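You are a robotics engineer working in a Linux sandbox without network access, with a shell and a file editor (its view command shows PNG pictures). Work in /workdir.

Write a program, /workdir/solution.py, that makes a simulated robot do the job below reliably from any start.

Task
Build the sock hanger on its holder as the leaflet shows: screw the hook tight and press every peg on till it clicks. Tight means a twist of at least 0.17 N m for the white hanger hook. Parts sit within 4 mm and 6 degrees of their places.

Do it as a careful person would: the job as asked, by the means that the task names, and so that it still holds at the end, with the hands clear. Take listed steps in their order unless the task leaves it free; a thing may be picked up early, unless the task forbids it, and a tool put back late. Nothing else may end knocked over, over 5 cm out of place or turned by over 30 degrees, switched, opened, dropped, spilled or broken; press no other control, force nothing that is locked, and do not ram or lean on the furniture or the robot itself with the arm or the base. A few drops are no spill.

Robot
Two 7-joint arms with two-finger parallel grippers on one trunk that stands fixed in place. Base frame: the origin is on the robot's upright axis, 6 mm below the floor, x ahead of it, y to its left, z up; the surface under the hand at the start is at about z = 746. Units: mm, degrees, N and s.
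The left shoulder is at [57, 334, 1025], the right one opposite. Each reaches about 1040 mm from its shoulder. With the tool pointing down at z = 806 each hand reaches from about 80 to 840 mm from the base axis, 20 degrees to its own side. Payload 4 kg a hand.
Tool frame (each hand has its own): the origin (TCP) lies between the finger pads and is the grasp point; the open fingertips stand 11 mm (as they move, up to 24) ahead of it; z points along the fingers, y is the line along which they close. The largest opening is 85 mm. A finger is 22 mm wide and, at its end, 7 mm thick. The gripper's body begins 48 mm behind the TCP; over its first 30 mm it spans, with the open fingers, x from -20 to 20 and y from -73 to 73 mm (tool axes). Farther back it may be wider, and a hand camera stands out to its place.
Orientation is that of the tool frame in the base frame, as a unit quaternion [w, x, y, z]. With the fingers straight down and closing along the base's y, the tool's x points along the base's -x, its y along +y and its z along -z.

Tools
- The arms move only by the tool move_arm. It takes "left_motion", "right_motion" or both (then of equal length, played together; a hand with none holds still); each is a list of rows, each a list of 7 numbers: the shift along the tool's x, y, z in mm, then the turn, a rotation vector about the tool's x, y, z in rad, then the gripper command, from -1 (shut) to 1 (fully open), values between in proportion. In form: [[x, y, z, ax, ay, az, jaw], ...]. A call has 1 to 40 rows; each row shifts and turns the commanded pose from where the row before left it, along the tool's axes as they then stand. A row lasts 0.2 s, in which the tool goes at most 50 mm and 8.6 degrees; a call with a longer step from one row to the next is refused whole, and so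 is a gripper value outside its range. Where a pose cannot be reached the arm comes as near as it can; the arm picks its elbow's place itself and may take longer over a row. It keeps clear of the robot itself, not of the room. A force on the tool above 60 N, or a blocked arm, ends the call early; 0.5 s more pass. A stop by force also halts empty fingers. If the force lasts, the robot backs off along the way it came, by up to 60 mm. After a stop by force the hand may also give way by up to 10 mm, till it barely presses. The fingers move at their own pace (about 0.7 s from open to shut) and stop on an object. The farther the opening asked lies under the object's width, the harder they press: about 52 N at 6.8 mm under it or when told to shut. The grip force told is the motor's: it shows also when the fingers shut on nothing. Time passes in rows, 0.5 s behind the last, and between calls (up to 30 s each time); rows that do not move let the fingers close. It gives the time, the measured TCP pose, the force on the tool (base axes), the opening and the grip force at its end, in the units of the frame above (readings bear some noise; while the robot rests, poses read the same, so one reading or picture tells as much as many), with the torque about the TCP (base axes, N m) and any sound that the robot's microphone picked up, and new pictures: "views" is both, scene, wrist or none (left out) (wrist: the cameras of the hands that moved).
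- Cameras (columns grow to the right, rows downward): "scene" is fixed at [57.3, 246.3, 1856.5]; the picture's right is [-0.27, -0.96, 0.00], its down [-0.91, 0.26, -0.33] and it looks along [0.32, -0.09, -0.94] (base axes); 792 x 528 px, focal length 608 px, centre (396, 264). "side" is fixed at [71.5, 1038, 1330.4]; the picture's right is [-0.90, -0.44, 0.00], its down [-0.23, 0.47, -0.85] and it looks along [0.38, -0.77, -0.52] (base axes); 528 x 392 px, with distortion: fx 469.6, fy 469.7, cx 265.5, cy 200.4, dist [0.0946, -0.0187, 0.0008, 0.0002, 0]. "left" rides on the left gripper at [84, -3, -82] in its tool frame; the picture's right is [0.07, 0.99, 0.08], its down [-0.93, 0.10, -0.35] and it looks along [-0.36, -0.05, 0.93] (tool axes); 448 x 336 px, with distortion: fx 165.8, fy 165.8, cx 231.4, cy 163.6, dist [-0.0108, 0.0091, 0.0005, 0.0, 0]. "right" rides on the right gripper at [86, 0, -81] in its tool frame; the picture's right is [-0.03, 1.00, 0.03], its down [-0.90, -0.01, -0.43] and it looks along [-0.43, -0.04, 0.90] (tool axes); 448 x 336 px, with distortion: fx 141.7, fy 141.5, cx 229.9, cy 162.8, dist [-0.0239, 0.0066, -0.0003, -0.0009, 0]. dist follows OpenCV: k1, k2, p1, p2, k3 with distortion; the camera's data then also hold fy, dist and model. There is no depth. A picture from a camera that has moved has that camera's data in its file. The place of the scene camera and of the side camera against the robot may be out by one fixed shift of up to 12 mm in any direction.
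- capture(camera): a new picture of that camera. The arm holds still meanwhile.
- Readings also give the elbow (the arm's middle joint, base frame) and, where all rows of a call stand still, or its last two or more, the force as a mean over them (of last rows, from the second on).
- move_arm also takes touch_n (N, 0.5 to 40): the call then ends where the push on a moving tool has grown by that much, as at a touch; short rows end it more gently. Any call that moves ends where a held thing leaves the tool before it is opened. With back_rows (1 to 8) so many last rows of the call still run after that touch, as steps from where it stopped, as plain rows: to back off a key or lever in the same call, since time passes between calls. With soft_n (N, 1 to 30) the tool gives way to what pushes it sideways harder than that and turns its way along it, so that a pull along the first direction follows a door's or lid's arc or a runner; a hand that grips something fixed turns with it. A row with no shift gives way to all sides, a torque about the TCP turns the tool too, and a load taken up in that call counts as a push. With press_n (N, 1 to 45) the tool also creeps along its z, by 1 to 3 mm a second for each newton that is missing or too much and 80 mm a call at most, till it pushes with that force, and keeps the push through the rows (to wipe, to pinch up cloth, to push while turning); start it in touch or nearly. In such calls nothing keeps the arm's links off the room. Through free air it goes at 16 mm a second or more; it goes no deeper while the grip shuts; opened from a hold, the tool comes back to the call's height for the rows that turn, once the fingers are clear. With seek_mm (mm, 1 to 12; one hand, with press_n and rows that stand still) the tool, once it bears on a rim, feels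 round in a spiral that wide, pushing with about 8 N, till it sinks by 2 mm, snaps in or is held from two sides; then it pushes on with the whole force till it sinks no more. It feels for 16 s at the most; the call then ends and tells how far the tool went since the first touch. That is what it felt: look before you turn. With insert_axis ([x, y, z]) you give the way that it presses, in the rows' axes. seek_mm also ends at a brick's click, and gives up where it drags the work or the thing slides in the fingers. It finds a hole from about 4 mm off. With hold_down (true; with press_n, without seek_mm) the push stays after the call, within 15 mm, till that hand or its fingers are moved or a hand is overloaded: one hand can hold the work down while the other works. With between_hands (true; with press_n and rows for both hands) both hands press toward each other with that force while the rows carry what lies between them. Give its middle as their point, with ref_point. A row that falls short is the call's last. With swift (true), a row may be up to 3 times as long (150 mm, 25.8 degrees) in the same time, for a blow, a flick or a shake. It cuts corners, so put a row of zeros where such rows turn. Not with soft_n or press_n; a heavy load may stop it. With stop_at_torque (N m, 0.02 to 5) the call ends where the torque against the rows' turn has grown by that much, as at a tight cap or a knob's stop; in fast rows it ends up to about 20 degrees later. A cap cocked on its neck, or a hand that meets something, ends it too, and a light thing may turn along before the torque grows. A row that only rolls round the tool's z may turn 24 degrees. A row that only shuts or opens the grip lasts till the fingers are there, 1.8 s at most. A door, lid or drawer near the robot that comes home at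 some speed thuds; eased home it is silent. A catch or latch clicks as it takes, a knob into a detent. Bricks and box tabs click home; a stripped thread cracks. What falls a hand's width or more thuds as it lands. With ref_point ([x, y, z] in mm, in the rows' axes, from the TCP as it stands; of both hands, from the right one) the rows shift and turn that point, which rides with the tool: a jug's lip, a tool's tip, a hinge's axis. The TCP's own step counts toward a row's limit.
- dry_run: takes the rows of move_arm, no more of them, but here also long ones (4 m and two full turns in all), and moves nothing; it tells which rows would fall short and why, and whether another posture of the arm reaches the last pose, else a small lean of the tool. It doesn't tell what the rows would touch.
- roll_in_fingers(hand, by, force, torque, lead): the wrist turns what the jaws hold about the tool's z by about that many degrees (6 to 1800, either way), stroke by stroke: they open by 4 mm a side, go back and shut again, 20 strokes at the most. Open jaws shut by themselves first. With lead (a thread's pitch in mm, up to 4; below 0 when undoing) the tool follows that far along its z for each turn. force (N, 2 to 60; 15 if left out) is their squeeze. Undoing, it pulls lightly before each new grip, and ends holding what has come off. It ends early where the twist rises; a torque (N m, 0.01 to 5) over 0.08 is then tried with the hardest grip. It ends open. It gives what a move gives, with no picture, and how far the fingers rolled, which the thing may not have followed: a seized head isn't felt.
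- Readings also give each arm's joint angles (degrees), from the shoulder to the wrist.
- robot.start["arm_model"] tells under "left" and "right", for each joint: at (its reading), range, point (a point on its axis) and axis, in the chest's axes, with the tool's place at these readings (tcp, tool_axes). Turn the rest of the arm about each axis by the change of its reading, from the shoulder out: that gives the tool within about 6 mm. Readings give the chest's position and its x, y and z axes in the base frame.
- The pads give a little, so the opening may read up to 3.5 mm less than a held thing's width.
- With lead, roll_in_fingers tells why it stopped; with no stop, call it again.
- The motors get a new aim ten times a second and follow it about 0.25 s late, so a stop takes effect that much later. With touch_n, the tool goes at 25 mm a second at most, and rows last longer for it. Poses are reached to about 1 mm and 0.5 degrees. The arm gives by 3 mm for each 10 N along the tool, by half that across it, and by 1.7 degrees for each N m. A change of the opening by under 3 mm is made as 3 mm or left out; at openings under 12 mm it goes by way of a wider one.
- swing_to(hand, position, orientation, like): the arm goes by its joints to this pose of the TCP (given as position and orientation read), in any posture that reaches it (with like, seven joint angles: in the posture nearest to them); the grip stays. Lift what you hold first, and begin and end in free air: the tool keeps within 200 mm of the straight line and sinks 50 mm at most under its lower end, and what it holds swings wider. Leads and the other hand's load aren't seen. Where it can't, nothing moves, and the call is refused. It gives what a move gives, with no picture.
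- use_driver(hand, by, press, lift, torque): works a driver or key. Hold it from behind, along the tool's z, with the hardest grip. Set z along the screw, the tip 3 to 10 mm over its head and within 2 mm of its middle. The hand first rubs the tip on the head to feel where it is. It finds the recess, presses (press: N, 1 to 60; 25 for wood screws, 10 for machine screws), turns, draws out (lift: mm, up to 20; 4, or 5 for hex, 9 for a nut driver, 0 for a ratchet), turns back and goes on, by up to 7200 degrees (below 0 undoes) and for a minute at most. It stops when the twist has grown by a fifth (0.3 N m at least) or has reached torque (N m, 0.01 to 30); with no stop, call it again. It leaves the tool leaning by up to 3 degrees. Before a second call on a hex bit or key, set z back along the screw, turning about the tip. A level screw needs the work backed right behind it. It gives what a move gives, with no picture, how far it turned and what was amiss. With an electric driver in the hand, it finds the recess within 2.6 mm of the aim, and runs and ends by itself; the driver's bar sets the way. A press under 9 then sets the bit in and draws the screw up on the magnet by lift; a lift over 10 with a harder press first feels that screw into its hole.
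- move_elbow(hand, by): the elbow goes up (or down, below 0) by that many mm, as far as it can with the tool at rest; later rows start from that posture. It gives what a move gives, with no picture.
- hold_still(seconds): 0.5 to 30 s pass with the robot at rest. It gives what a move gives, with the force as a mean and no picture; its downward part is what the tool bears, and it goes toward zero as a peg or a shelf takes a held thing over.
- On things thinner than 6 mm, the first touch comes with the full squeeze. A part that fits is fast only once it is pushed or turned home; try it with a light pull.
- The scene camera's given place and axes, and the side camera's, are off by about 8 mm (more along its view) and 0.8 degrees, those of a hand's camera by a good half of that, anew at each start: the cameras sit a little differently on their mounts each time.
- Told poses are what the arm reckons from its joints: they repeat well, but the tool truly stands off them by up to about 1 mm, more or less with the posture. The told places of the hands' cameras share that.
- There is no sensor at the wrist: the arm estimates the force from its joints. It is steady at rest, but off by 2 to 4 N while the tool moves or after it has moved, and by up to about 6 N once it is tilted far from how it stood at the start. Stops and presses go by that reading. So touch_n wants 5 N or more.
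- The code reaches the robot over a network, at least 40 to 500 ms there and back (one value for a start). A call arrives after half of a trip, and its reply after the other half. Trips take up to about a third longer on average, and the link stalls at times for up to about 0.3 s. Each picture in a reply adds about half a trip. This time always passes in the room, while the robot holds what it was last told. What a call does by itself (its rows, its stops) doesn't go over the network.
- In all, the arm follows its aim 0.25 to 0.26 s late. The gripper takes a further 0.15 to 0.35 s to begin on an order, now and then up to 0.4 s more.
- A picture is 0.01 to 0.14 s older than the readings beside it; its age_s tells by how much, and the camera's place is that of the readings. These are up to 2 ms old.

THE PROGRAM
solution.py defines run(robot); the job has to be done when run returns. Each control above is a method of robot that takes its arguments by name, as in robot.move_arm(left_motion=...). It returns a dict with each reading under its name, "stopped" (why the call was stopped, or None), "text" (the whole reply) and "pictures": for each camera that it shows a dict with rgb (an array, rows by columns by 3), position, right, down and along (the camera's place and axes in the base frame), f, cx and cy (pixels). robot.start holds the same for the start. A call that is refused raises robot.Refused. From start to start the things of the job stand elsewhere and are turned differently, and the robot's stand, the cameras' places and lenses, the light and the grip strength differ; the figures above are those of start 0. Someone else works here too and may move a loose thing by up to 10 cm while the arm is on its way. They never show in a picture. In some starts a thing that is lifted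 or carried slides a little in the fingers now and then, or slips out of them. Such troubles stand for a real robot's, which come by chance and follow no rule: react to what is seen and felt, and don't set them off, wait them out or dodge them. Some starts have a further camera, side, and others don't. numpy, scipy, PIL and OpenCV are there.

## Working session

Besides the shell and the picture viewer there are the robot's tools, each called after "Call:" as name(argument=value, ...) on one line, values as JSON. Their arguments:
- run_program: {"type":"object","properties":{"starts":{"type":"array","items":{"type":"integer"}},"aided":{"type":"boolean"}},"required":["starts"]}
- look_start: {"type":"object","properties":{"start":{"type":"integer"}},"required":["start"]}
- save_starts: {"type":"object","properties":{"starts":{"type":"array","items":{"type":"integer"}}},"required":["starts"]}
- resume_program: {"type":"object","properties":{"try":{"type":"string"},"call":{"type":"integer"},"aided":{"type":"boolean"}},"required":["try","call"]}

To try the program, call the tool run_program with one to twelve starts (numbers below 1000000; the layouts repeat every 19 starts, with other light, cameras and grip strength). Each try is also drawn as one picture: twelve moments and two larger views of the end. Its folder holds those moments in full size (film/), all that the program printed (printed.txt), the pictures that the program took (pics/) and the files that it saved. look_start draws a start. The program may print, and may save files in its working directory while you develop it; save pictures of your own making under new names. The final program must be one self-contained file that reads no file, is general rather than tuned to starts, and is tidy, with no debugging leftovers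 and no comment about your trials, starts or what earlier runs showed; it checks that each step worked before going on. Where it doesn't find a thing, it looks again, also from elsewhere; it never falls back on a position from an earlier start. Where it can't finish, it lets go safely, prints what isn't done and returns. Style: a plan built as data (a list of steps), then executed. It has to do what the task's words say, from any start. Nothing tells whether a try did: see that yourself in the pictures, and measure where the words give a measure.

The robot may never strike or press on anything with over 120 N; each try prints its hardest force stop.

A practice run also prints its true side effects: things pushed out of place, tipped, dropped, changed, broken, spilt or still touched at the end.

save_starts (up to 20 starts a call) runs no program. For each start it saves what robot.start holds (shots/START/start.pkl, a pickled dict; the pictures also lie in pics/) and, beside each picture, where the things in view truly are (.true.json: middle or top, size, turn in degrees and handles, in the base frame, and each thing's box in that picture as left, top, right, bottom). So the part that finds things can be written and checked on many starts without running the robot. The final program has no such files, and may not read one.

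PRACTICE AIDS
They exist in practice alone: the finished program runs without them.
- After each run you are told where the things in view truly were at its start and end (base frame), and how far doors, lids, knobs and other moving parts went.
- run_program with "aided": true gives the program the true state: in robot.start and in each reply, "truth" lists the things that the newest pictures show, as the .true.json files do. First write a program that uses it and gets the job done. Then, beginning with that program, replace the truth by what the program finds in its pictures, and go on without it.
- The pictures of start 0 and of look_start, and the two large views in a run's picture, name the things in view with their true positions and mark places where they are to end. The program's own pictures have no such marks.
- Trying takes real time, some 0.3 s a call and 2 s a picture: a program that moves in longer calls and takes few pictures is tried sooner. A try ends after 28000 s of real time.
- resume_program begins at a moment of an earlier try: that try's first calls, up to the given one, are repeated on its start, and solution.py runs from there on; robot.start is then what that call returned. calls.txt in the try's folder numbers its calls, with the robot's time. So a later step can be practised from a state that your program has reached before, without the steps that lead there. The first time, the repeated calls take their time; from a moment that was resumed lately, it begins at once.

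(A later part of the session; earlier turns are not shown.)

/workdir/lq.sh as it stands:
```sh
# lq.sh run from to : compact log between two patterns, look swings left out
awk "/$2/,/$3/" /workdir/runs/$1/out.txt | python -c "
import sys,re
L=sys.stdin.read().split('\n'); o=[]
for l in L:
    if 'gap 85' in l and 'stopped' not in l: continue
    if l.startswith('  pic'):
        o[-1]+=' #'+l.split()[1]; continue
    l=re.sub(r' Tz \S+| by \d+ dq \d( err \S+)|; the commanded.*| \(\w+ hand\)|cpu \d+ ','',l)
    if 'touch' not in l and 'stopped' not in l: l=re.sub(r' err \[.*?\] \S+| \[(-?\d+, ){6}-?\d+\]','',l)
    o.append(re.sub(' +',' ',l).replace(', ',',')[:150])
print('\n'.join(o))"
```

```bash
cd /workdir && sh lq.sh 037_start125 'outer peg 2 0' 'outer peg 3' | cut -c1-220 | head -70; echo ------; sh lq.sh 037_start122 'outer peg 5 0' 'ZZZ' | cut -c1-220 | head -120
```

```text
STEP press on outer peg 2 0 call 853
 > choose right at [506.7,-191.2,786.5] to [404.0,2.0,860.1] arm tilt 12 w 20
 2547 move r [524 -34 929] F[3.0,-1.6,-1.6] gap 30.7 
 2547-2552 swing l [ 400 522 1146] gap 31.2 
 2552-2555 swing r [ 506 -195 885] gap 30.7  #141
 > confirm true[-0.8,-0.7,0.5] -1 t0 [-0.5,-0.1,-0.0,0.3,-0.0,1.2] q0.50
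 2559 move r [ 507 -195 840] err [-0.6,-0.4,-0.1] 0.4 F[2.6,-0.1,0.5] gap 30.7 touch_n=9 
 2560 move r [ 506 -195 840] F[2.6,-0.1,0.8] gap 20.0 
 2566 move r [ 506 -195 940] err [0.0,0.6,0.8] 0.0 F[2.7,-1.4,-3.6] gap 20.0 touch_n=10 
 2566-2570 swing r [421 -37 969] gap 20.0 
 2572 move r [421 -38 970] F[2.7,-0.7,-0.6] gap 45.2 heard: thud
 2574 move r [421 -38 970] F[2.8,-0.9,-0.8] gap 45.2 
 2575 move r [421 -38 970] F[2.7,-0.8,-0.8] gap 0.0  #142
Could not press on outer peg 2 yet: FORCED
 2578 move r [ 421 -38 1015] F[2.6,-0.6,-2.1] gap 0.0 
STEP press on outer peg 2 1 call 866 #143 #144 #145 #146
 > search_round [423.4,-33.7,828.8] [] peg true[-1.0,0.8,-1.0] 8 t76 False
 > choose right at [376.9,-77.0,758.9] to [468.4,0.0,1022.8] holder tilt 56 w 17
 2636 move r [518 -72 945] F[2.7,0.3,0.2] gap 28.1 
 2636-2641 swing r [387 -66 909] gap 28.1 
 2642 move r [386 -66 839] F[2.5,-1.1,0.7] gap 28.1 
 2647 move r [386 -58 769] err [-0.1,-0.4,-0.1] 0.3 F[2.7,-0.3,1.3] gap 28.1 touch_n=11 
 2649 move r [386 -59 768] F[2.3,0.8,3.4] gap 13.5 
 2652 move r [386 -58 819] err [0.1,0.3,-0.3] 0.4 F[1.9,-0.8,-1.8] gap 11.2 touch_n=11 
 2654 move r [386 -58 923] F[2.5,-0.9,-0.9] gap 11.2 
 2654-2662 swing r [462 -16 962] gap 11.2  #147 #148 #149
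 > choose left at [462.4,2.3,978.4] to [549.0,200.8,860.1] arm tilt 24 w 20
 2700 move l [ 468 139 1043] F[-0.5,-3.2,-2.6] gap 31.2 
 2700-2705 swing l [ 366 94 1005] gap 31.2 
 2705-2710 swing l [ 463 2 1111] gap 31.2 
 2711 move l [ 463 2 1076] F[-0.4,-0.7,-1.6] gap 31.2  #150
 > confirm true[1.8,-0.8,-0.1] -17 t5 [-0.4,0.3,-0.0,-0.3,0.0,-2.1] q0.55
 2715 move l [ 463 2 1031] err [0.2,0.1,0.4] 0.2 F[0.4,-0.8,-0.4] gap 31.2 touch_n=9 
 2716 move l [ 463 2 1031] F[0.0,-1.3,-0.2] gap 20.0 
 2718 move r [462 -16 962] F[4.2,-0.1,1.2] gap 33.3 
 2721 move r [ 488 -81 1010] F[1.9,1.4,-0.3] gap 33.3 
 2723 move l [ 463 2 1069] err [0.4,0.0,0.6] 0.0 F[0.2,-1.6,-1.9] gap 20.0 touch_n=10 
 2723-2727 swing r [ 400 -400 1146] gap 33.3 
 2729 move l [ 464 2 1104] F[0.6,-0.6,-1.5] gap 20.0 
 2729-2732 swing l [ 526 103 1057] gap 20.0 
 2732-2735 swing l [ 552 194 1109] gap 20.0 
 2737 move l [552 194 969] F[0.5,-0.2,-0.8] gap 20.0 
 2739 move l [557 193 893] F[0.7,-0.4,-0.6] gap 20.0 
 2741 move l [552 194 883] F[1.5,-0.4,-3.0] gap 20.0  #151
 > sight_load true[-0.0,0.4,0.1] -17 t4 [1.0,0.2,0.0,-0.0,1.3,-0.0] q0.55
 > sight skew 0.2 true[-0.4,0.4,-0.5] -0 t0 [0.1,0.1,0.8] q0.97
 2744 move l [550 194 864] err [-0.3,-0.1,6.7] 0.1 F[1.0,-0.7,0.7] gap 20.0 touch_n=6 stopped in row 10: the force on 
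 2746 move l [550 194 872] F[1.6,-0.8,-0.9] gap 20.0 
 > lower True [-0.0,0.4,2.5,-0.1,0.1,0.1]
 2747 move l [549 194 870] F[1.4,-1.6,1.2] gap 20.0 
 2748 move l [549 194 868] F[0.7,-0.5,4.7] gap 20.0 
 2749 move l [549 194 868] F[1.0,-1.0,6.6] gap 20.0 
 2750 move l [549 194 868] F[1.3,0.0,9.5] gap 20.0 
 2751 move l [549 194 868] F[0.3,-0.2,11.1] gap 20.0 
 2752 move l [549 194 867] F[0.8,0.1,14.1] gap 20.0 
 > press 16.0 False [2.4,-0.6,8.9]
 2754 move l [552 194 876] F[1.5,-0.7,3.2] gap 20.0 
 > hold right at [517.8,-33.9,816.1] to [523.4,-34.4,860.1] arm tilt 24 w 0
 2756 move r [ 400 -400 1146] F[2.4,0.6,0.2] gap 0.0 
 2756-2762 swing r [523 -36 931] gap 0.0  #152
 > sight skew 0.4 true[-0.1,0.4,-0.5] -0 t0 [-0.1,-0.1,0.2] q1.00
 > check true[0.7,0.0,-0.1] 2 t0 [-0.1,-0.1,0.2] q1.00
 2765 move r [523 -36 898] F[3.2,-1.1,0.9] gap 0.0 
 2767 move r [523 -36 879] err [-0.6,-0.4,7.3] 0.3 F[3.1,-1.6,2.4] gap 0.0 touch_n=6 stopped in row 10: the force on
 2768 move r [523 -36 884] F[2.7,-1.9,5.1] gap 0.0 
 2770 move r [523 -36 884] F[1.9,-2.5,8.4] gap 0.0 
 2771 move r [523 -37 884] F[1.8,-2.0,11.2] gap 0.0 
 > press 10.0 False [1.0,0.6,5.8]
 2772 move l [550 194 868] F[1.1,-1.4,2.5] gap 20.0 
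 2773 move l [550 194 868] F[0.3,-0.9,5.4] gap 20.0 
------
STEP press on outer peg 5 0 call 961
 > choose right at [492.3,-306.6,783.9] to [586.6,-9.4,853.9] arm tilt 0 w 19
 2272 move r [352 -3 908] F[0.1,1.3,-1.0] gap 29.6 
 2272-2275 swing l [ 400 522 1146] gap 0.0 
 2275-2289 swing r [ 494 -307 881] gap 29.6  #138
 > confirm true[12.1,0.1,1.1] -1 t0 [-4.9,-0.9,0.0,-0.0,0.0,1.1] q0.27
Could not press on outer peg 5 yet: the peg or a thing near it is not where it was seen
 2291 move r [ 494 -307 926] F[-0.5,-0.4,-0.5] gap 29.6 
STEP press on outer peg 5 1 call 966
 2293 move r [ 494 -307 926] F[-0.4,-0.5,-0.7] gap 84.8 
 2293-2295 swing r [ 508 -193 895] gap 84.8  #139
 2295-2298 swing r [ 416 -264 914] gap 84.8  #140
 2300 move l [ 400 522 1146] F[2.2,-0.8,0.4] gap 84.8 
 2300-2306 swing r [ 400 -400 1146] gap 84.8 
 2306-2310 swing l [ 645 212 1041] gap 84.8 
 2310-2313 swing l [ 565 -212 884] gap 84.8  #141
 2313-2317 swing l [ 475 -197 889] gap 84.8  #142
 2317-2323 swing l [ 361 -143 813] gap 84.8 
 2323-2330 swing l [ 365 -269 924] gap 84.8 
 2331 move l [ 365 -269 854] F[0.9,0.1,1.3] gap 84.8  #143
 > search_round [497.2,-307.4,783.9] [] peg true[3.7,-5.5,2.8] -158 t0 False
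 > choose right at [496.1,-324.9,788.6] to [280.4,286.5,741.8] holder tilt 0 w 17
 2340 move r [ 400 -400 1146] F[0.2,-0.2,0.6] gap 28.4 
 2340-2345 swing l [ 607 286 1016] gap 84.8 
 2345-2351 swing l [ 400 522 1146] gap 84.8 
 2351-2358 swing r [ 492 -318 899] gap 28.4 
 2362 move r [ 492 -318 821] err [-0.3,-0.6,-0.6] 0.2 F[-0.6,-0.8,0.8] gap 28.4 touch_n=11 
 2363 move r [ 492 -319 820] F[-0.7,-0.7,1.1] gap 19.2 
 2367 move r [ 492 -334 871] err [0.4,0.0,-0.1] 0.3 F[-0.6,-0.4,-1.4] gap 19.2 touch_n=11 
 2369 move r [ 493 -334 1081] F[-1.1,-0.4,-0.8] gap 19.2 
 2369-2375 swing r [ 531 -2 1056] gap 19.2 
 2375-2382 swing r [287 302 985] gap 19.2 
 2384 move r [287 302 915] F[0.0,0.4,0.8] gap 19.2 
 2395 move r [287 302 810] err [-0.0,1.0,6.2] 0.2 F[-0.5,-0.2,1.0] gap 19.2 touch_n=6 stopped in row 14: the force on
 > lower True [-0.4,-0.9,-1.3,-0.0,-0.2,-0.0]
 2396 move r [287 303 816] F[-0.7,0.0,0.4] gap 30.4 
 2398 move r [287 303 861] F[-0.3,-0.3,-0.3] gap 30.4 
 2399 move l [ 400 522 1146] F[0.3,0.3,0.0] gap 84.8 
 2400 move r [288 302 896] F[-0.9,-0.5,-0.5] gap 30.4 
 2400-2404 swing r [ 527 -68 1061] gap 30.4 
 2404-2408 swing r [ 400 -400 1146] gap 30.4 
 2408-2415 swing l [317 403 889] gap 84.8  #144
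 2415-2419 swing l [244 350 922] gap 84.8  #145
 2419-2433 swing l [211 212 889] gap 84.8  #146
 2433-2436 swing l [347 202 889] gap 84.8  #147
 > search_round [285.5,295.6,783.9] [] peg true[-0.6,0.3,0.3] 10 t0 False
 > choose left at [289.4,301.1,780.7] to [586.6,-9.4,853.9] arm tilt 12 w 19
 2440 move l [348 202 890] F[1.4,0.7,2.4] gap 29.9 
 2440-2457 swing l [293 300 877] gap 29.9  #148
 > confirm true[-0.5,-0.3,0.3] 9 t0 [0.3,-0.5,-0.0,-0.7,-0.0,1.1] q0.83
 2460 move l [294 301 832] err [-1.0,0.1,0.2] 0.3 F[1.9,0.4,2.4] gap 29.9 touch_n=9 
 2461 move l [293 301 832] F[1.9,0.4,2.4] gap 19.2 
 2466 move l [293 301 933] err [0.9,-0.4,0.9] 0.1 F[2.2,0.0,0.2] gap 19.2 touch_n=10 
 2467 move l [294 300 968] F[1.7,-0.7,0.3] gap 19.2 
 2467-2476 swing l [582 -11 999] gap 19.2 
 2476 move l [582 -11 964] F[2.3,-0.8,1.4] gap 19.2 
 2478 move l [580 -16 888] F[2.3,0.2,0.3] gap 19.2 
 2480 move l [582 -11 878] F[2.8,0.2,0.3] gap 19.2  #149
 > sight_load true[-0.4,0.4,0.5] 8 t0 [-0.8,0.1,-0.0,0.0,1.6,-0.0] q0.89
 > sight skew 0.4 true[-0.5,0.5,-0.1] 1 t0 [-0.2,-0.4,-0.5] q0.61
 2482 move l [583 -13 859] err [0.9,-0.1,10.9] 0.1 F[2.8,-0.1,0.1] gap 19.2 touch_n=6 stopped in row 9: the force on t
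 2483 move l [584 -13 868] F[2.8,0.5,0.3] gap 19.2 
 2484 move l [584 -13 866] F[2.1,0.0,0.9] gap 19.2 
 2484 move l [584 -13 864] F[2.6,0.1,2.2] gap 19.2 
 > press 16.0 False [-0.1,0.0,1.0]
 2485 move l [584 -13 866] F[2.4,0.3,1.8] gap 19.2 
 > lower True [0.6,0.4,0.9,0.1,-0.2,0.0]
 2486 move l [584 -13 864] F[2.2,0.4,4.0] gap 19.2 
 2487 move l [584 -13 863] F[2.5,0.2,5.1] gap 19.2 
 2488 move l [584 -13 863] F[2.0,0.6,7.6] gap 19.2 
 2488 move l [584 -13 863] F[1.2,1.1,10.2] gap 19.2 
 2489 move l [583 -13 862] F[2.3,0.7,12.2] gap 19.2 
 2490 move l [584 -13 862] F[2.4,0.1,14.4] gap 19.2 
 > press 16.0 False [1.7,-2.2,10.9]
 2491 move l [585 -16 875] F[1.9,0.6,3.5] gap 19.2 
 > hold right at [350.4,-1.2,812.2] to [352.9,-5.8,853.9] arm tilt 24 w 0
 2494 move r [ 400 -400 1146] F[0.2,-0.5,0.1] gap 0.0 
 2494-2499 swing r [352 -6 925] gap 0.0  #150
 > sight skew -0.7 true[-0.4,1.2,-0.1] -0 t2 [0.3,-0.2,-0.2] q0.94
 > check true[-43.0,1.7,-0.2] -0 t2 [0.3,-0.2,-0.2] q0.94
 2501 move r [352 -6 892] F[0.9,0.1,-0.1] gap 0.0 
 2504 move r [352 -6 873] err [-0.2,0.4,7.3] 0.3 F[0.9,0.5,1.3] gap 0.0 touch_n=6 stopped in row 10: the force on
 2504 move r [352 -6 878] F[0.4,0.6,4.4] gap 0.0 
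 2505 move r [351 -6 878] F[-0.2,-0.1,8.8] gap 0.0 
 > press 10.0 False [0.2,0.0,3.5]
 2506 move l [584 -14 863] F[2.0,0.3,3.6] gap 19.2 
 2506 move l [584 -14 863] F[0.9,1.2,6.5] gap 19.2 
 2507 move l [583 -14 862] F[1.5,0.9,8.4] gap 19.2 
 2508 move l [583 -14 862] F[1.4,0.4,10.8] gap 19.2 
 2509 move l [583 -14 862] F[0.9,0.6,12.1] gap 19.2 
 2510 move l [583 -14 862] F[2.4,-0.2,13.8] gap 19.2 
 2510 move l [584 -14 862] F[1.7,0.3,16.7] gap 19.2 
 2511 move l [583 -14 862] F[0.8,0.9,19.4] gap 19.2 
 2512 move l [583 -13 862] F[-0.3,1.6,22.2] gap 19.2 
 2513 move l [583 -13 862] F[0.6,1.7,24.3] gap 19.2 
 2513 move l [583 -13 862] F[1.7,0.9,25.8] gap 19.2 
 2514 move l [583 -13 862] F[1.1,1.2,27.3] gap 19.2 
 2515 move l [583 -13 861] F[0.3,1.7,29.8] gap 19.2 
 2516 move l [583 -13 861] F[1.1,1.6,31.8] gap 19.2 
 2516 move l [583 -13 861] F[1.3,0.6,34.4] gap 19.2 heard: snap
 > press 48.0 True [5.6,-4.7,27.4]
 2519 move l [589 -18 890] F[1.7,0.7,4.0] gap 19.2 
 2519 move r [352 -5 883] F[1.1,1.4,1.3] gap 0.0 
 2521 move r [351 -6 925] F[0.3,-0.2,-0.8] gap 0.0 
 2523 move l [584 -14 863] F[1.9,-0.1,1.1] gap 30.4 
 2525 move l [583 -13 906] F[2.1,0.3,0.7] gap 30.4  #151
 > sight skew 0.2 true[0.9,0.3,-0.1] 1 t1 [0.2,-0.1,-0.3] q0.66
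 > check true[1.4,0.9,-0.2] 9 t1 [0.2,-0.1,-0.3] q0.66
STEP press on outer peg 6 0 call 1061
 > choose right at [569.7,-225.8,784.7] to [470.2,-76.4,853.9] arm tilt 0 w 19
 2526 move r [351 -6 925] F[0.2,-0.3,-0.8] gap 29.9 
 2526-2530 swing l [ 400 522 1146] gap 30.4 
 2530-2542 swing r [ 571 -226 882] gap 29.9  #152
 > confirm true[-204.6,-50.6,27.8] 86 t1 [-0.3,0.4,-0.0,0.0,-0.0,-0.2] q0.07
Could not press on outer peg 6 yet: the peg or a thing near it is not where it was seen
 2545 move r [ 571 -226 927] F[-0.8,1.4,-1.0] gap 29.9 
STEP press on outer peg 6 1 call 1066
 2546 move r [ 571 -226 926] F[-0.9,1.4,-1.1] gap 84.8 
 2546-2549 swing r [ 563 -112 895] gap 84.8  #153
 2549-2553 swing r [ 458 -203 895] gap 84.8  #154
```

```bash
cd /workdir && cat src/80_plan.py; cat tmp/x5.py
```

```text
# ---------------------------------------------------------------- choosing part, hand, grasp and seat

HOVER, BACKING, PLAY, BARRED, HOPELESS = 45.0, 85.0, 11.0, 100.0, 25.0
LIFT = {"arm": 50.0, "hook": 50.0, "peg": 100.0}
HANDLE = {"arm": (101, 0, 6), "hook": (0, 0, 35), "peg": (0, -12.3, -64)}
PEG_END = np.array([0, -12.3, -89])
Carry = namedtuple("Carry", "thing seat hand grasp")
by_cost = itemgetter(0)


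class Grasp:
    """The tool's pose against a part, the width between the fingers there, and how awkward it is.

    The tool comes and goes straight down and up, unless the grasp has `ways` of its own for that.
    """

    def __init__(self, pose, width, cost, ways=None):
        self.pose, self.width, self.cost, self.ways = pose, width, cost, ways
        self.opening = width + PLAY if width else SHUT


def pinches(at, width, cost, tilts, beyond=None, aside=0.0):
    """Grasps that close along the y axis of `at` and lean about it, with the camera on its +x side.

    The tips reach `beyond` its origin, which lies `aside` of their middle; or else they reach down to its level.
    """
    found = []
    for tilt in tilts:
        depth = -11 * np.tan(np.radians(abs(tilt))) if beyond is None else beyond
        pose = at @ turn(tilt * Y) @ shift(-aside * np.sign(tilt), 0, finger_tip(width) - depth) @ FINGERS_DOWN
        found.append(Grasp(pose, width, cost + (tilt / 40) ** 2 + max(tilt, 0) / 40))
    return found


@lru_cache(maxsize=None)
def grasps(kit, name):
    """The good ways to hold a part for fitting it."""
    size, tilts, found = kit.scale, (0, -12, -24, -36, -48, -58, 12, 24, 36), []
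    for side in (0, 180):
        if name == "arm":
            for x, cost in ((42, 0), (54, 0.3), (101, 2)):
                found += pinches(upright((x * size, 0, 3), side), 8 * size, cost + (180 - side) / 200, tilts)
        elif name == "peg":
            found += pinches(upright((0, -3.6 * size, -7.5 * size), side), 20.2 * size, side / 900, tilts, 7.5 * size)
            for flat in (90 - Kit.CAP_FLAT, 90 + Kit.CAP_FLAT):
                found += pinches(upright((0, 0, -12.5 * size), side + flat), 12.7 * size, 1.5, (0, -12, -24, -34, 12, 24), -0.8)
        else:
            for angle in range(-84, 85, 12):
                wire = shift(z=Kit.RING_HEIGHT * size) @ turn(angle * Y) @ shift(z=Kit.RING_RADIUS * size)
                hidden = angle < -12 if side == 0 else angle > 12
                found += pinches(wire @ turn(side * Z), 2 * Kit.WIRE * size, (angle / 80) ** 2 + 3 * hidden, [0], 13.5)
    skin = getattr(kit, name).skin
    return [grasp for grasp in found if gripper(round(grasp.width + 4)).distance(apply(inverse(grasp.pose), skin)).min() > 0]


POKES = [poke for yaw in range(0, 360, 30) for poke in pinches(turn(yaw * Z), SHUT, 0, (0, -24, -38, -52, 24), 0, 9.5)]


def strokes(name, tool):
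    """The tool's poses on its way straight down to a part or a seat."""
    return [shift(z=rise) @ tool for rise in (LIFT[name], LIFT[name] / 3, 0)]


class Planner:
    """Chooses carries. `failures` counts the troubles for each place, with each grasp and with each hand."""

    def __init__(self, mover):
        self.mover, self.bench, self.failures, self.visited = mover, mover.bench, Counter(), []

    def blame(self, carry):
        self.failures.update(itertools.product(carry[:2], carry[2:]))

    def crossing(self, hand, place):
        """The cost of reaching across, above all where the other hand may have to help."""
        across = -SIDE[hand] * place.pose[1, 3]
        if self.bench.overhangs(place):
            return max(across + SIDE[hand] * self.bench.hub.pose[1, 3], 0) / 40
        return max(across - 100, 0) / 100

    def costs(self, name, options, place, *without):
        """For each grasp and hand: how awkward it is at a part or seat, and the wrist's roll there."""
        mover, alone = self.mover, isinstance(place, Seat)
        busy = [hand for hand in HANDS if mover.is_busy(hand) and not alone]
        space = mover.space(*without, hands=busy)
        costs, rolls = np.full((len(options), 2), BARRED), np.zeros((len(options), 2))
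        for number, grasp in enumerate(options):
            path = strokes(name, place.pose @ grasp.pose)
            _, lopsided, upward, _ = path[-1][2]
            if upward > 0.05 or abs(lopsided) > 0.35:
                continue
            for side, hand in enumerate(HANDS):
                posture, cost = mover.best(hand, path[::2], alone)
                cost += self.failures[place, grasp] + self.failures[place, hand] / 2 + self.crossing(hand, place)
                costs[number, side], rolls[number, side] = BARRED if hand in busy else min(cost, BARRED), posture[6]
            if costs[number].min() < BARRED:
                room = min([space.room(gripper(round(grasp.opening)), pose) for pose in path]
                           + [space.room(gripper(round(grasp.width)), path[-1])])
                costs[number] += grasp.cost + max(0, 7 - room) / 4 + (room < 1) * HOPELESS + 1 + upward
        return costs, rolls

    def carry_costs(self, name, sources, seats, *without):
        """For each source, seat, good grasp and hand: the carry's cost. A peg's good grasps are known to clear its arm."""
        options = grasps(self.bench.kit, name)
        picks = np.array([self.costs(name, options, source, source, *without) for source in sources])[:, None]
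        puts = np.array([self.costs(name, options, seat, *without, *[seat.parent] * (name == "peg"),
                                    *[source for source in sources if apart(source.pose, seat.pose)[0] < 30]) for seat in seats])[None]
        return (picks + puts)[:, :, 0] + np.abs(picks - puts)[:, :, 1] / 300 + [0.4 * (hand in self.mover.parked) for hand in HANDS]

    def choose(self, things, seats):
        """The next carry, such that the other things can still reach the other seats. What is held out or has fallen goes first."""
        name, mover = things[0].name, self.mover
        fallen = [thing for thing in things if thing.pose[2, 2] < 0.9 or self.bench.perch(thing)]
        urgent = ([thing for thing, _ in mover.loads.values()] + fallen)[:1]
        things = urgent or things
        perch = self.bench.perch(things[0])
        costs = self.carry_costs(name, things, seats, *urgent, perch and perch.parent)
        least = costs.min((2, 3))
        pairs = [pair for pair in zip(*linear_sum_assignment(least ** 1.5)) if least[pair] < HOPELESS]
        if not pairs:
            return self.detour(things[least.min(1).argmin()], seats)

        def carry(pair):
            number, side = np.unravel_index(costs[pair].argmin(), costs[pair].shape)
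            return Carry(things[pair[0]], seats[pair[1]], HANDS[side], grasps(self.bench.kit, name)[number])

        def turn_in_line(pair):
            """Parts on or under the hanger go first, then those of the hand that is at work, the awkward ones first."""
            thing = things[pair[0]]
            reach = np.linalg.norm(apply(thing.pose, thing.shape.core)[:, :2] - self.bench.hub.pose[:2, 3], axis=1).min()
            return min(reach, 200 if name == "arm" else 160), carry(pair).hand in mover.parked, -least[pair]

        return carry(min(pairs, key=turn_in_line))

    def snatches(self, thing):
        """Rough grasps that have room, the best first.

        Each is the tool's pose, its opening, the pose to which the fingers turn the thing, and whether they hold it firmly.
        """
        space, others, found = self.mover.space(), self.mover.space(thing), []
        points = apply(thing.pose, [self.bench.kit.scale * np.array(HANDLE[thing.name]), *thing.shape.core])
        for point, askew in itertools.product(points, range(-60, 61, 10)):
            at = upright([*point[:2], max(point[2] - 10, others.floor(point) + 2)], thing.heading + askew)
            turned, opening = at @ turn(askew * Z) @ inverse(at) @ thing.pose, 28 + abs(askew) // 5
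            if askew and others.room(thing.shape, shift(z=6) @ turned) < 0:
                continue
            off = np.linalg.norm(point - points[0])
            cost = abs(askew) / 8 + min(off, 20) / 6
            for side in (0, 180):
                for grasp in pinches(at @ turn(side * Z), 12, cost, (24, 0, -20, -36, -50, -62, -70), 0, 11):
                    if space.room(gripper(opening), grasp.pose) > 0.5:
                        room = others.room(gripper(opening), grasp.pose @ shift(z=-12))
                        found.append((grasp.cost - min(room, 7) / 2, grasp.pose, opening, turned, off < 9 and abs(askew) < 25))
        return [entry[1:] for entry in sorted(found, key=by_cost)]

    def clearing(self, thing, hand, grasp, spots, onward=0.0):
        """The cost and the carry of laying a thing down on the best of the spots."""
        costs = np.array([self.costs(thing.name, [grasp], spot, thing)[0][0, HANDS.index(hand)] for spot in spots]) + onward
        return costs.min(), Carry(thing, spots[costs.argmin()], hand, grasp)

    def meeting(self, thing, hand, grasp):
        """The cost and the carry of holding a thing out upright, for the other hand to take it."""
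        mover, arms, found = self.mover, self.mover.rig.arms, [(BARRED, thing.pose)]
        space, fingers = mover.space(thing), gripper(round(grasp.opening))
        giver = Space([apply(grasp.pose, fingers.skin)], -np.inf, (-np.inf, np.inf))
        takes = [take for take in grasps(self.bench.kit, thing.name) if take.cost < 1.2 and
                 min(giver.room(gripper(round(take.opening)), pose) for pose in strokes(thing.name, take.pose)) > 10]
        over_table = max(self.bench.hub.pose[0, 3] - 70, 400) + np.r_[0, 100]
        for x, y, z, yaw in itertools.product(over_table, (-160, 0, 160), (240, 340), range(0, 360, 30)) if takes else ():
            pose = upright((x, y, self.bench.table + z), yaw) @ shift(*-thing.shape.middle)
            tool = pose @ grasp.pose
            posture, cost = mover.best(hand, [tool, tool @ shift(z=-BACKING)])
            off_trunk = apply(tool, -arms[hand].hand * Z)[0] > 220
            if cost < 2 and off_trunk and min(space.room(fingers, tool), space.room(thing.shape, pose)) >= AMPLE:
                beside = arms[hand].links(tuple(posture))
                costs = [arms[OTHER[hand]].best(strokes(thing.name, pose @ take.pose)[::2], beside)[1] for take in takes]
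                found.append((cost + min(costs) + np.minimum(costs, 4).mean(), pose))
        cost, pose = min(found, key=by_cost)
        return cost, Carry(thing, self.bench.spot(pose), hand, grasp)

    def detour(self, thing, seats):
        """A carry that brings an awkwardly lying thing to where it will lie better, or to the other hand.

        It has no hand if none can get at the thing.
        """
        mover, found = self.mover, []
        if mover.loads:
            raise Trouble(f"the other hand cannot take the {thing.name} over")
        spots = self.bench.spots(thing)
        onward = np.minimum(self.carry_costs(thing.name, spots, seats, thing).min((1, 2, 3)) / 2, 15)
        for tool, opening, turned, firm in self.snatches(thing)[:30]:
            fingers = gripper(opening), np.eye(4)
            way_in = mover.space().escape(tool, [fingers])[::-1] if len(found) < 6 else []
            way_out = way_in and mover.space(thing).escape(shift(z=4) @ tool, [fingers, (thing.shape, inverse(tool) @ turned)])
            grasp = Grasp(inverse(turned) @ tool, opening - PLAY, len(found) / 2, (way_in, way_out))
            for hand in HANDS if way_out else ():
                reach = mover.best(hand, [way_in[0], tool, way_out[-1]])[1] + self.crossing(hand, thing)
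                if reach < HOPELESS:
                    goals = [self.clearing(thing, hand, grasp, spots, onward)] + ([self.meeting(thing, hand, grasp)] if firm else [])
                    cost, carry = min(goals, key=by_cost)
                    found += [(reach + cost + grasp.cost, carry)] * int(cost < HOPELESS)
        return self.in_turn(found, thing) if found else Carry(thing, None, None, None)

    def in_turn(self, found, thing):
        """The cheapest of the found ways, or the next one each time that the thing is met at the same place again."""
        again = sum(np.linalg.norm(place - thing.middle) < 10 for place in self.visited)
        self.visited.append(thing.middle)
        return sorted(found, key=by_cost)[again % len(found)][1]

    def sticks(self, thing, hand):
        """What a hand can push with: its shut fingers or a peg. Each is a cost, the carry that borrows it, the riders and the end."""
        yield 0, Carry(None, None, hand, None), [(gripper(0), np.eye(4))], shift(z=finger_tip(SHUT) + 9) @ FINGERS_DOWN
        options = grasps(self.bench.kit, "peg")
        if pegs := [peg for peg in self.bench.named("peg") if not peg.seat and peg is not thing]:
            costs = np.array([self.costs("peg", options, peg, peg)[0][:, HANDS.index(hand)] for peg in pegs])
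            which, number = np.unravel_index(costs.argmin(), costs.shape)
            peg, grasp = pegs[which], options[number]
            riders = [(gripper(round(grasp.width)), np.eye(4)), (peg.shape, inverse(grasp.pose))]
            end = inverse(grasp.pose) @ shift(*self.bench.kit.scale * PEG_END)
            yield costs.min(), Carry(peg, self.bench.spot(peg.pose), hand, grasp), riders, end

    def shoves(self, thing, stick, riders, end):
        """Strokes by which a stick's end pushes a thing out: what is left to wish for, and the tool's first and last pose."""
        space, others = self.mover.space(stick), self.mover.space(stick, thing)
        centre, hub = apply(thing.pose, thing.shape.bulk.mean(0)), self.bench.hub.pose[:3, 3]
        at = [*centre[:2], others.floor(centre) + 7]
        tools = [upright(at, yaw) @ turn(tilt * Y) @ turn(roll * Z) @ inverse(end)
                 for tilt, yaw, roll in itertools.product((25, 45, 60), range(0, 360, 10), range(0, 360, 90))]
        ways = apply(turn(thing.heading * Z), circle(1, 0, 12))
        tools = [tool for tool in tools if any(others.room_for(riders, shift(*by * ways[0]) @ tool) > 2 for by in (0, -40, 40))]
        for way in ways:
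            free = others.leeway([(thing.shape, np.eye(4))], shift(*16 * way + 6 * Z) @ thing.pose, way, 64) + 24
            for tool in tools if free > 30 and way @ unit((centre - hub) * [1, 1, 0]) > -0.4 else ():
                back = next((by for by in range(16, 80, 8) if space.room_for(riders[-1:], shift(*(4 - by) * way) @ tool) > 2), 0)
                first = shift(*-back * way) @ tool
                if back and (length := others.leeway(riders, first, way, free + 8)) > 20:
                    out = np.linalg.norm((centre + (length - 10) * way - hub)[:2])
                    yield max(0, 100 - out) / 10 - length / 100, first, shift(*length * way) @ first

    def shove(self, thing):
        """How to get at a thing with a stick: the carry that borrows the stick, and the tool's way."""
        mover, found = self.mover, []
        for effort, carry, riders, end in (stick for hand in HANDS for stick in self.sticks(thing, hand)):
            ranked = [(effort + lack + mover.best(carry.hand, stroke)[1], stroke)
                      for lack, *stroke in self.shoves(thing, carry.thing, riders, end)]
            for cost, (first, last) in sorted(ranked, key=by_cost)[:4]:
                if way := cost < HOPELESS and mover.space(carry.thing).escape(first, riders):
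                    found.append((cost, (carry, way[::-1] + [last])))
        if not found:
            self.bench.forget(thing)
            raise Trouble(f"no hand can get at the loose {thing.name}")
        return self.in_turn(found, thing)

    def hold(self, things, options):
        """The easiest way for a free hand to get at one of these fitted parts."""
        costs = np.array([self.costs(thing.name, options, thing, thing)[0] for thing in things])
        costs += [0.4 * (hand in self.mover.parked) for hand in HANDS]
        which, number, side = np.unravel_index(costs.argmin(), costs.shape)
        if costs.min() >= HOPELESS:
            raise Trouble(f"no free hand can get at a fitted {things[0].name}")
        return Carry(things[which], things[which].seat, HANDS[side], options[number])


import os
SN=int(os.getcwd().split('start')[-1]); RNG=np.random.default_rng(SN); _place=Fitter.place
def place_(self,c):
    if JOB.attempt or RNG.uniform()>{'arm':.17,'hook':.5,'peg':.2}[c.thing.name]: return _place(self,c)
    rig,h=self.rig,c.hand; goal=strokes(c.thing.name,self.tool_for(h,c.seat.pose))[0]
    for _ in range(19):
        u=RNG.uniform(0,1.2); p=between(rig.aim[h],goal,min(u,1)); p[2,3]=goal[2,3]
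        if self.mover.space(c.thing).room(c.thing.shape,p@self.mover.loads[h][1])>10 and self.mover.best(h,[p])[1]<3: break
    self.mover.approach(h,p); rig.grip(h,45); rig.stay(h,6); rig.grip(h,SHUT); rig.capture(h)
    raise Trouble('FORCED')
Fitter.place=place_
def run(robot):
    try: _run(robot)
    except Exception: print('CRASH',traceback.format_exc()[-900:].replace('\n',' | '))
    _out.write(open('out.txt').read().split('\n')[-2][:60]+'\n')
```

```bash
cd /workdir && cat src/60_find.py src/65_bench.py
```

```text
# ---------------------------------------------------------------- finding and measuring things

def strength_at(colour, points, views):
    """The colour's mean strength at each point over the views that show it."""
    strength, count = np.sum([seen(shot, colour, points, screen) for shot, screen in views], 0)
    return (strength + 0.2) / (count + 0.5)


def seeds_of(colour, level, cell, views, vacant):
    """Vacant places on a level at which the views agree on the colour."""
    seeds = []
    for shot, screen in views:
        rows, columns = np.nonzero((shot.paint(colour) > 0.5) & (screen < level))
        spots = shot.on_level(np.c_[columns, rows], level)
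        seeds.append(spots[np.linalg.norm(spots - shot.pose[:3, 3], axis=1) < 4 * shot.focal[0]])
    seeds = vacant(thinned(np.vstack(seeds), cell))
    return seeds[strength_at(colour, seeds, views) > 0.45] if len(seeds) else seeds


def guesses(shape, colour, rest, views, vacant):
    """Poses, best first, of a shape resting as given at which its colour is seen within it and not round it."""
    core, skin = apply(rest, shape.core), apply(rest, shape.skin)
    halo = (skin[:, None] + circle(7, 0, 8)).reshape(-1, 3)
    halo = scattered(halo[cKDTree(skin[:, :2]).query(halo[:, :2])[0] > 6], len(core))
    seeds = seeds_of(colour, core[0, 2], np.clip(-0.6 * shape.distance(shape.core[:1])[0], 2.5, 5), views, vacant)
    turns = spin(Z, np.arange(0, 360, 4))
    seed, way = (index.ravel() for index in np.indices((len(seeds), len(turns))))
    faults = np.zeros(len(seed))
    for number, (inner, outer) in enumerate(zip(core[1:] - core[0], halo - core[0])):
        if not len(seed):
            return
        within, beside = (strength_at(colour, seeds[seed] + (turns @ offset)[way], views) for offset in (inner, outer))
        faults += 1 - within + 0.7 * beside
        keep = np.argsort(faults)[:min((faults < 1.4 + 0.72 * number).sum(), 100000 // (number + 1))]
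        seed, way, faults = seed[keep], way[keep], faults[keep]
    middles = seeds[seed] + (turns @ (apply(rest, shape.middle) - core[0]))[way]
    while len(seed):
        yield frame(seeds[seed[0]], turns[way[0]]) @ shift(*-core[0]) @ rest
        keep = (np.linalg.norm(middles - middles[0], axis=1) > 0.4 * shape.radius) | (np.abs(wrap(4 * (way - way[0]))) > 40)
        seed, way, middles = seed[keep], way[keep], middles[keep]


def blobs(colour, levels, cell, views, vacant):
    """Clouds of places at which two or more views agree on the colour, the largest first."""
    points = np.vstack([seeds_of(colour, level, cell, views, vacant) for level in levels])
    if len(points):
        strength, count = np.sum([seen(shot, colour, points, screen) for shot, screen in views], 0)
        points = points[strength > 0.45 + 0.55 * count]
    if len(points):
        tree = cKDTree(points)
        labels = connected_components(tree.sparse_distance_matrix(tree, 3 * cell, output_type="coo_matrix"))[1]
        yield from (points[labels == label] for label, size in Counter(labels).most_common() if size > 4)


def poses_along(shape, cloud):
    """Poses of a long shape that lies along a cloud of points, either way round and on any side."""
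    if cloud is None:
        return []
    own, found = (frame(points.mean(0), axes * np.linalg.det(axes)) for points in (shape.bulk, cloud)
                  for axes in [np.linalg.eigh(np.cov(points.T))[1]])
    return [found @ turn(roll * Z) @ turn(flip * X) @ inverse(own) for flip in (0, 180) for roll in range(0, 360, 45)]


def closest(views, thing, count):
    """The views that show most of a thing."""
    def worth(view):
        shot, screen = view
        sharpness = shot.focal[0] / np.linalg.norm(shot.local(thing.middle))
        return seen(shot, thing.colour, apply(thing.pose, thing.shape.core), screen)[1].mean() ** 2 * sharpness

    return [view for view in sorted(views, key=worth, reverse=True)[:count] if worth(view) > 0.01]


def refine(thing, views, spreads, reaches, pivot=None):
    """A thing's pose fitted to the views, turning about the pivot's axes, and the share of its outline that fits."""
    if not views:
        return thing.pose, 0.0
    pivot = shift(*thing.middle) if pivot is None else pivot

    def place(values):
        return pivot @ nudge(values) @ inverse(pivot) @ thing.pose

    values, share = adjust(lambda shot, pose: [(*outline(shot, placed(pose, thing.shape.solids)), thing.colour)],
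                           place, spreads, views, reaches)
    return place(values), share


def filled(thing, views):
    """The share of a thing's visible bulk that shows its colour."""
    bulk = thing.shape.bulk
    return share_of(thing.colour, apply(thing.pose, bulk[::len(bulk) // 400 | 1]), views) if views else 0.0


def rating(thing, views, spreads, reaches):
    """Fit a supposed thing to the views, and tell from 0 to 1 how surely it is there."""
    views = closest(views, thing, 4)
    thing.pose, share = refine(thing, views, spreads, reaches, upright(thing.middle, thing.heading))
    return np.sqrt(share * filled(thing, views))


# ---------------------------------------------------------------- what stands on the table

STOCK = [("rack", "warm", 2), ("arm", "teal", 6), ("peg", "yellow", 6), ("peg", "pink", 6), ("hook", "plastic", 1)]
LYING, STANDING = [4, 4, 0.5, 2, 0.5, 5], [1.5, 1.5, 0.5, 1, 1, 2]
RESTING, ANYHOW = [3, 3, 0.1, 0.5, 0.5, 3], [5, 5, 5, 12, 6, 6]
SURE = {"rack": 0.62, "arm": 0.62, "peg": 0.5, "hook": 0.7}


class Bench:
    """The things known to be on the table, and ways to find the others. `leads` are places where things were lost."""

    def __init__(self, holder, scale, shots):
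        self.kit = Kit(scale)
        self.table = holder[2, 3] + scale * Kit.TABLE
        self.stand, self.hub = Thing("holder", self.kit.stand, "wood", holder), Thing("hub", self.kit.hub, "white", holder)
        self.leaflet, self.face = find_leaflet(shots, holder[:3, 3], self.table)
        self.things, self.leads, self.used = [self.stand, self.hub, self.leaflet], [], []
        self.seats = {"teal": [Seat(self.hub, self.kit.arm_seat(slot)) for slot in range(6)],
                      "plastic": [Seat(self.hub, upright(8.5 * scale * Z, yaw)) for yaw in range(0, 360, 20)]}

    def named(self, name, colour=None):
        return [thing for thing in self.things if thing.name == name and colour in (None, thing.colour)]

    def missing(self):
        counts = [(name, colour, count - len(self.named(name, colour))) for name, colour, count in STOCK]
        return [entry for entry in counts if entry[2] > 0]

    def free_seats(self, colour):
        return [seat for seat in self.seats.get(colour, ()) if all(thing.seat is not seat for thing in self.things)]

    def perch(self, thing):
        """If a peg hangs over a fitted arm, on a pin or not: its place there when set straight."""
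        level = self.kit.peg_seat(0)[2, 3]
        for arm in self.named("arm") if thing.name == "peg" and thing.pose[2, 2] > 0.8 else ():
            hanging = inverse(arm.pose) @ thing.pose
            x, y, z = hanging[:3, 3]
            if arm.seat and 40 < x < 140 and abs(y) < 9 and -10 < z - level < 25:
                return Seat(arm, upright((x, 0, level), 180 * (hanging[1, 1] < 0)))
        return None

    def forget(self, thing):
        if thing in self.things:
            self.things.remove(thing)
            self.leads.append(np.minimum(thing.middle, [np.inf, np.inf, self.table + 90]))

    def views(self, shots, *without):
        """Each picture with a screen of the robot and the known things."""
        solids = [solid for thing in self.things if thing not in without for solid in thing.solids]
        for shot in shots:
            shot.woods = [thing.solids for thing in self.named("rack") + [self.stand]]
        return [(shot, heights(shot, shot.robot + solids)) for shot in shots]

    def vacant(self, places):
        """Those places that lie in the work area and off the leaflet."""
        inside = (np.abs(places[:, :2] - self.hub.pose[:2, 3] - [40, 0]) < [400, 660]).all(1) & (places[:, 0] > 170)
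        footprint = cKDTree(apply(self.leaflet.pose, self.leaflet.shape.skin)[:, :2])
        return places[inside & (footprint.query(places[:, :2])[0] > 20)]

    def spot(self, pose):
        """A pose off the hanger, as a seat."""
        return Seat(self.stand, inverse(self.stand.pose) @ pose)

    def spots(self, thing):
        """Ways to lay a thing down as it is in roomy places, which lie between places where things lay, and so on the table."""
        used = np.array(self.used)[:, :2]
        places = thinned((used[:, None] + used).reshape(-1, 2) / 2, 30)
        taken = cKDTree(np.vstack([apply(other.pose, other.shape.skin)[:, :2] for other in self.things if other is not thing]))
        beyond = np.linalg.norm(places - self.hub.pose[:2, 3], axis=1) - 160
        worth = np.minimum(np.minimum(taken.query(places)[0], beyond), 170) - np.linalg.norm(np.abs(places) - [500, 250], axis=1) / 5
        rest = shift(*-thing.middle[:2], 2 - np.vstack(thing.solids)[:, 2].min()) @ thing.pose
        return [self.spot(upright([*place, self.table], yaw) @ rest)
                for place in scattered(places[np.argsort(-worth)[:18]], 3) for yaw in range(0, 360, 45)]

    def overhangs(self, place):
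        """Whether a peg or its seat is on the hanger, beyond the posts."""
        *off, rise = (place.pose - self.hub.pose)[:3, 3]
        return rise > 0 and np.hypot(*off) > Kit.POST_RADIUS * self.kit.scale

    def swivel(self, x, y, angle):
        """A small shift, and a turn about the hub."""
        return self.hub.pose @ upright((x, y, 0), angle) @ inverse(self.hub.pose)

    def skew(self, arm):
        """By what angle about the hub a fitted arm is off its post."""
        now, meant = (apply(inverse(self.hub.pose) @ pose, 101 * self.kit.scale * X) for pose in (arm.pose, arm.seat.pose))
        return wrap(heading(now) - heading(meant))

    def displace(self, arm, change):
        """Note that a fitted arm has moved, with its pegs."""
        for thing in [arm] + [peg for peg in self.named("peg") if peg.seat and peg.seat.parent is arm]:
            thing.pose = change @ thing.pose

    def _admit(self, tried, ratings, count):
        """Add up to `count` of the supposed things, the surest first."""
        for best in np.argsort(ratings)[::-1]:
            thing = tried[best]
            rivals = [other for other in self.things if other.name == thing.name or thing.name in ("hook", "rack") and not thing.seat]
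            if count and ratings[best] > SURE[thing.name] and not any(map(thing.overlaps, rivals)):
                self.things.append(thing)
                self.used.append(thing.middle)
                count -= 1

    def search(self, name, colour, shots, count):
        """Add things of a kind that lie on the table in their usual way."""
        shape, views = getattr(self.kit, name), self.views(shots)
        rests = [rest for rest in shape.rests if np.abs(rest[2, :3]).max() > 0.93] if name == "hook" else [np.eye(4)]
        tried = [Thing(name, shape, colour, pose) for rest in rests if count for pose in
                 itertools.islice(guesses(shape, colour, shift(z=self.table) @ rest, views, self.vacant), 4 + 4 * count)]
        self._admit(tried, [rating(thing, views, LYING, [5, 3, 2, 1.5]) for thing in tried], count)

    def search_rack(self, rack, shots):
        """Add the pegs that stand in a rack's holes."""
        places = [[rack.pose @ way for way in ways] for ways in self.kit.rack_places()]
        for ways in places:
            tried = [Thing(name, self.kit.peg, colour, pose) for name, colour, _ in self.missing() if name == "peg" for pose in ways]
            if tried and not any(map(tried[0].overlaps, self.named("peg"))):
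                others = [solid for other in places if other is not ways for solid in placed(other[0], self.kit.peg.solids[2:])]
                views = [(shot, np.maximum(screen, heights(shot, others))) for shot, screen in self.views(shots)]
                self._admit(tried, [rating(peg, views, STANDING, [2.5, 1.5, 1.5]) for peg in tried], 1)

    def take_stock(self, shots):
        """Look for what is missing where and as such things are laid out."""
        self.search("rack", "warm", shots, 2 - len(self.named("rack")))
        for rack in self.named("rack"):
            self.search_rack(rack, shots)
        for name, colour, count in self.missing():
            if name in ("arm", "hook"):
                self.search(name, colour, shots, count)

    def settled(self, thing):
        """A like thing at rest on the table or on the holder's base."""
        on_base = np.linalg.norm((thing.middle - self.hub.pose[:3, 3])[:2]) < Kit.BASE_RADIUS * self.kit.scale
        floor = self.table + on_base * (Kit.BASE_TOP - Kit.TABLE) * self.kit.scale
        rest = max(thing.shape.rests, key=lambda rest: rest[2, :3] @ thing.pose[2, :3])
        place = upright([*thing.middle[:2], floor], heading(thing.pose[:3, :3] @ rest[0, :3]))
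        return Thing(thing.name, thing.shape, thing.colour, place @ shift(*-apply(rest, thing.shape.middle)[:2]) @ rest)

    def search_round(self, place, shots):
        """Look in close pictures of a place for missing parts, however they lie, and in the free seats. A peg there counts as loose."""
        def near(points):
            return self.vacant(points[np.linalg.norm((points - place)[:, :2], axis=1) < 190])

        for rack in self.named("rack"):
            self.search_rack(rack, shots)
        for name, colour, _ in self.missing():
            shape, views = getattr(self.kit, name), self.views(shots)
            if name in ("arm", "peg"):
                poses = poses_along(shape, next(blobs(colour, self.table + np.arange(3, 140, 4), 3, views, near), None))
            else:
                poses = [pose for rest in (shape.rests if name == "hook" else [np.eye(4)]) for pose in
                         itertools.islice(guesses(shape, colour, shift(z=self.table) @ rest, views, near), 3)]
            tried = [Thing(name, shape, colour, pose) for pose in poses]
            ratings = [rating(thing, views, ANYHOW, [8, 6, 4, 3, 2, 1.5]) for thing in tried]
            for best in np.argsort(ratings)[-8:]:
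                tried.append(self.settled(tried[best]))
                ratings.append(rating(tried[-1], views, RESTING, [4, 3, 2, 1.5]) + 0.05)
            for seat in self.free_seats(colour):
                tried.append(Thing(name, shape, colour, seat.pose))
                ratings.append(rating(tried[-1], views, ANYHOW, [8, 6, 4, 3, 2, 1.5]))
            for thing in tried if name != "peg" else ():
                thing.seat = next((seat for seat in self.free_seats(colour) if thing.sits_in(seat)), None)
            self._admit(tried, ratings, 1)

    def traces(self, shots):
        """Places where the colour of a missing part shows."""
        views, levels = self.views(shots), self.table + np.r_[5, 15, 28, 60, 100, 120]
        return [blob.mean(0) for name, colour, _ in self.missing() if name != "rack"
                for blob in itertools.islice(blobs(colour, levels, 6, views, self.vacant), 2)]

    def forget_moved(self, shot, *held):
        """Forget the loose things whose place on the table is in plain sight and empty."""
        for thing in [thing for thing in self.things[3:] if not thing.seat and thing.name != "peg" and thing not in held]:
            if np.linalg.norm(shot.local(thing.middle)) < 330 and shot.shows(shot.project(thing.middle), 20):
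                strength, visible = seen(shot, thing.colour, apply(thing.pose, thing.shape.core), self.views([shot], thing)[0][1])
                if visible.mean() > 0.6 and strength.sum() < 0.12 * visible.sum():
                    for lost in [thing] + [peg for peg in self.named("peg") if not peg.seat and peg.overlaps(thing)]:
                        self.forget(lost)
```

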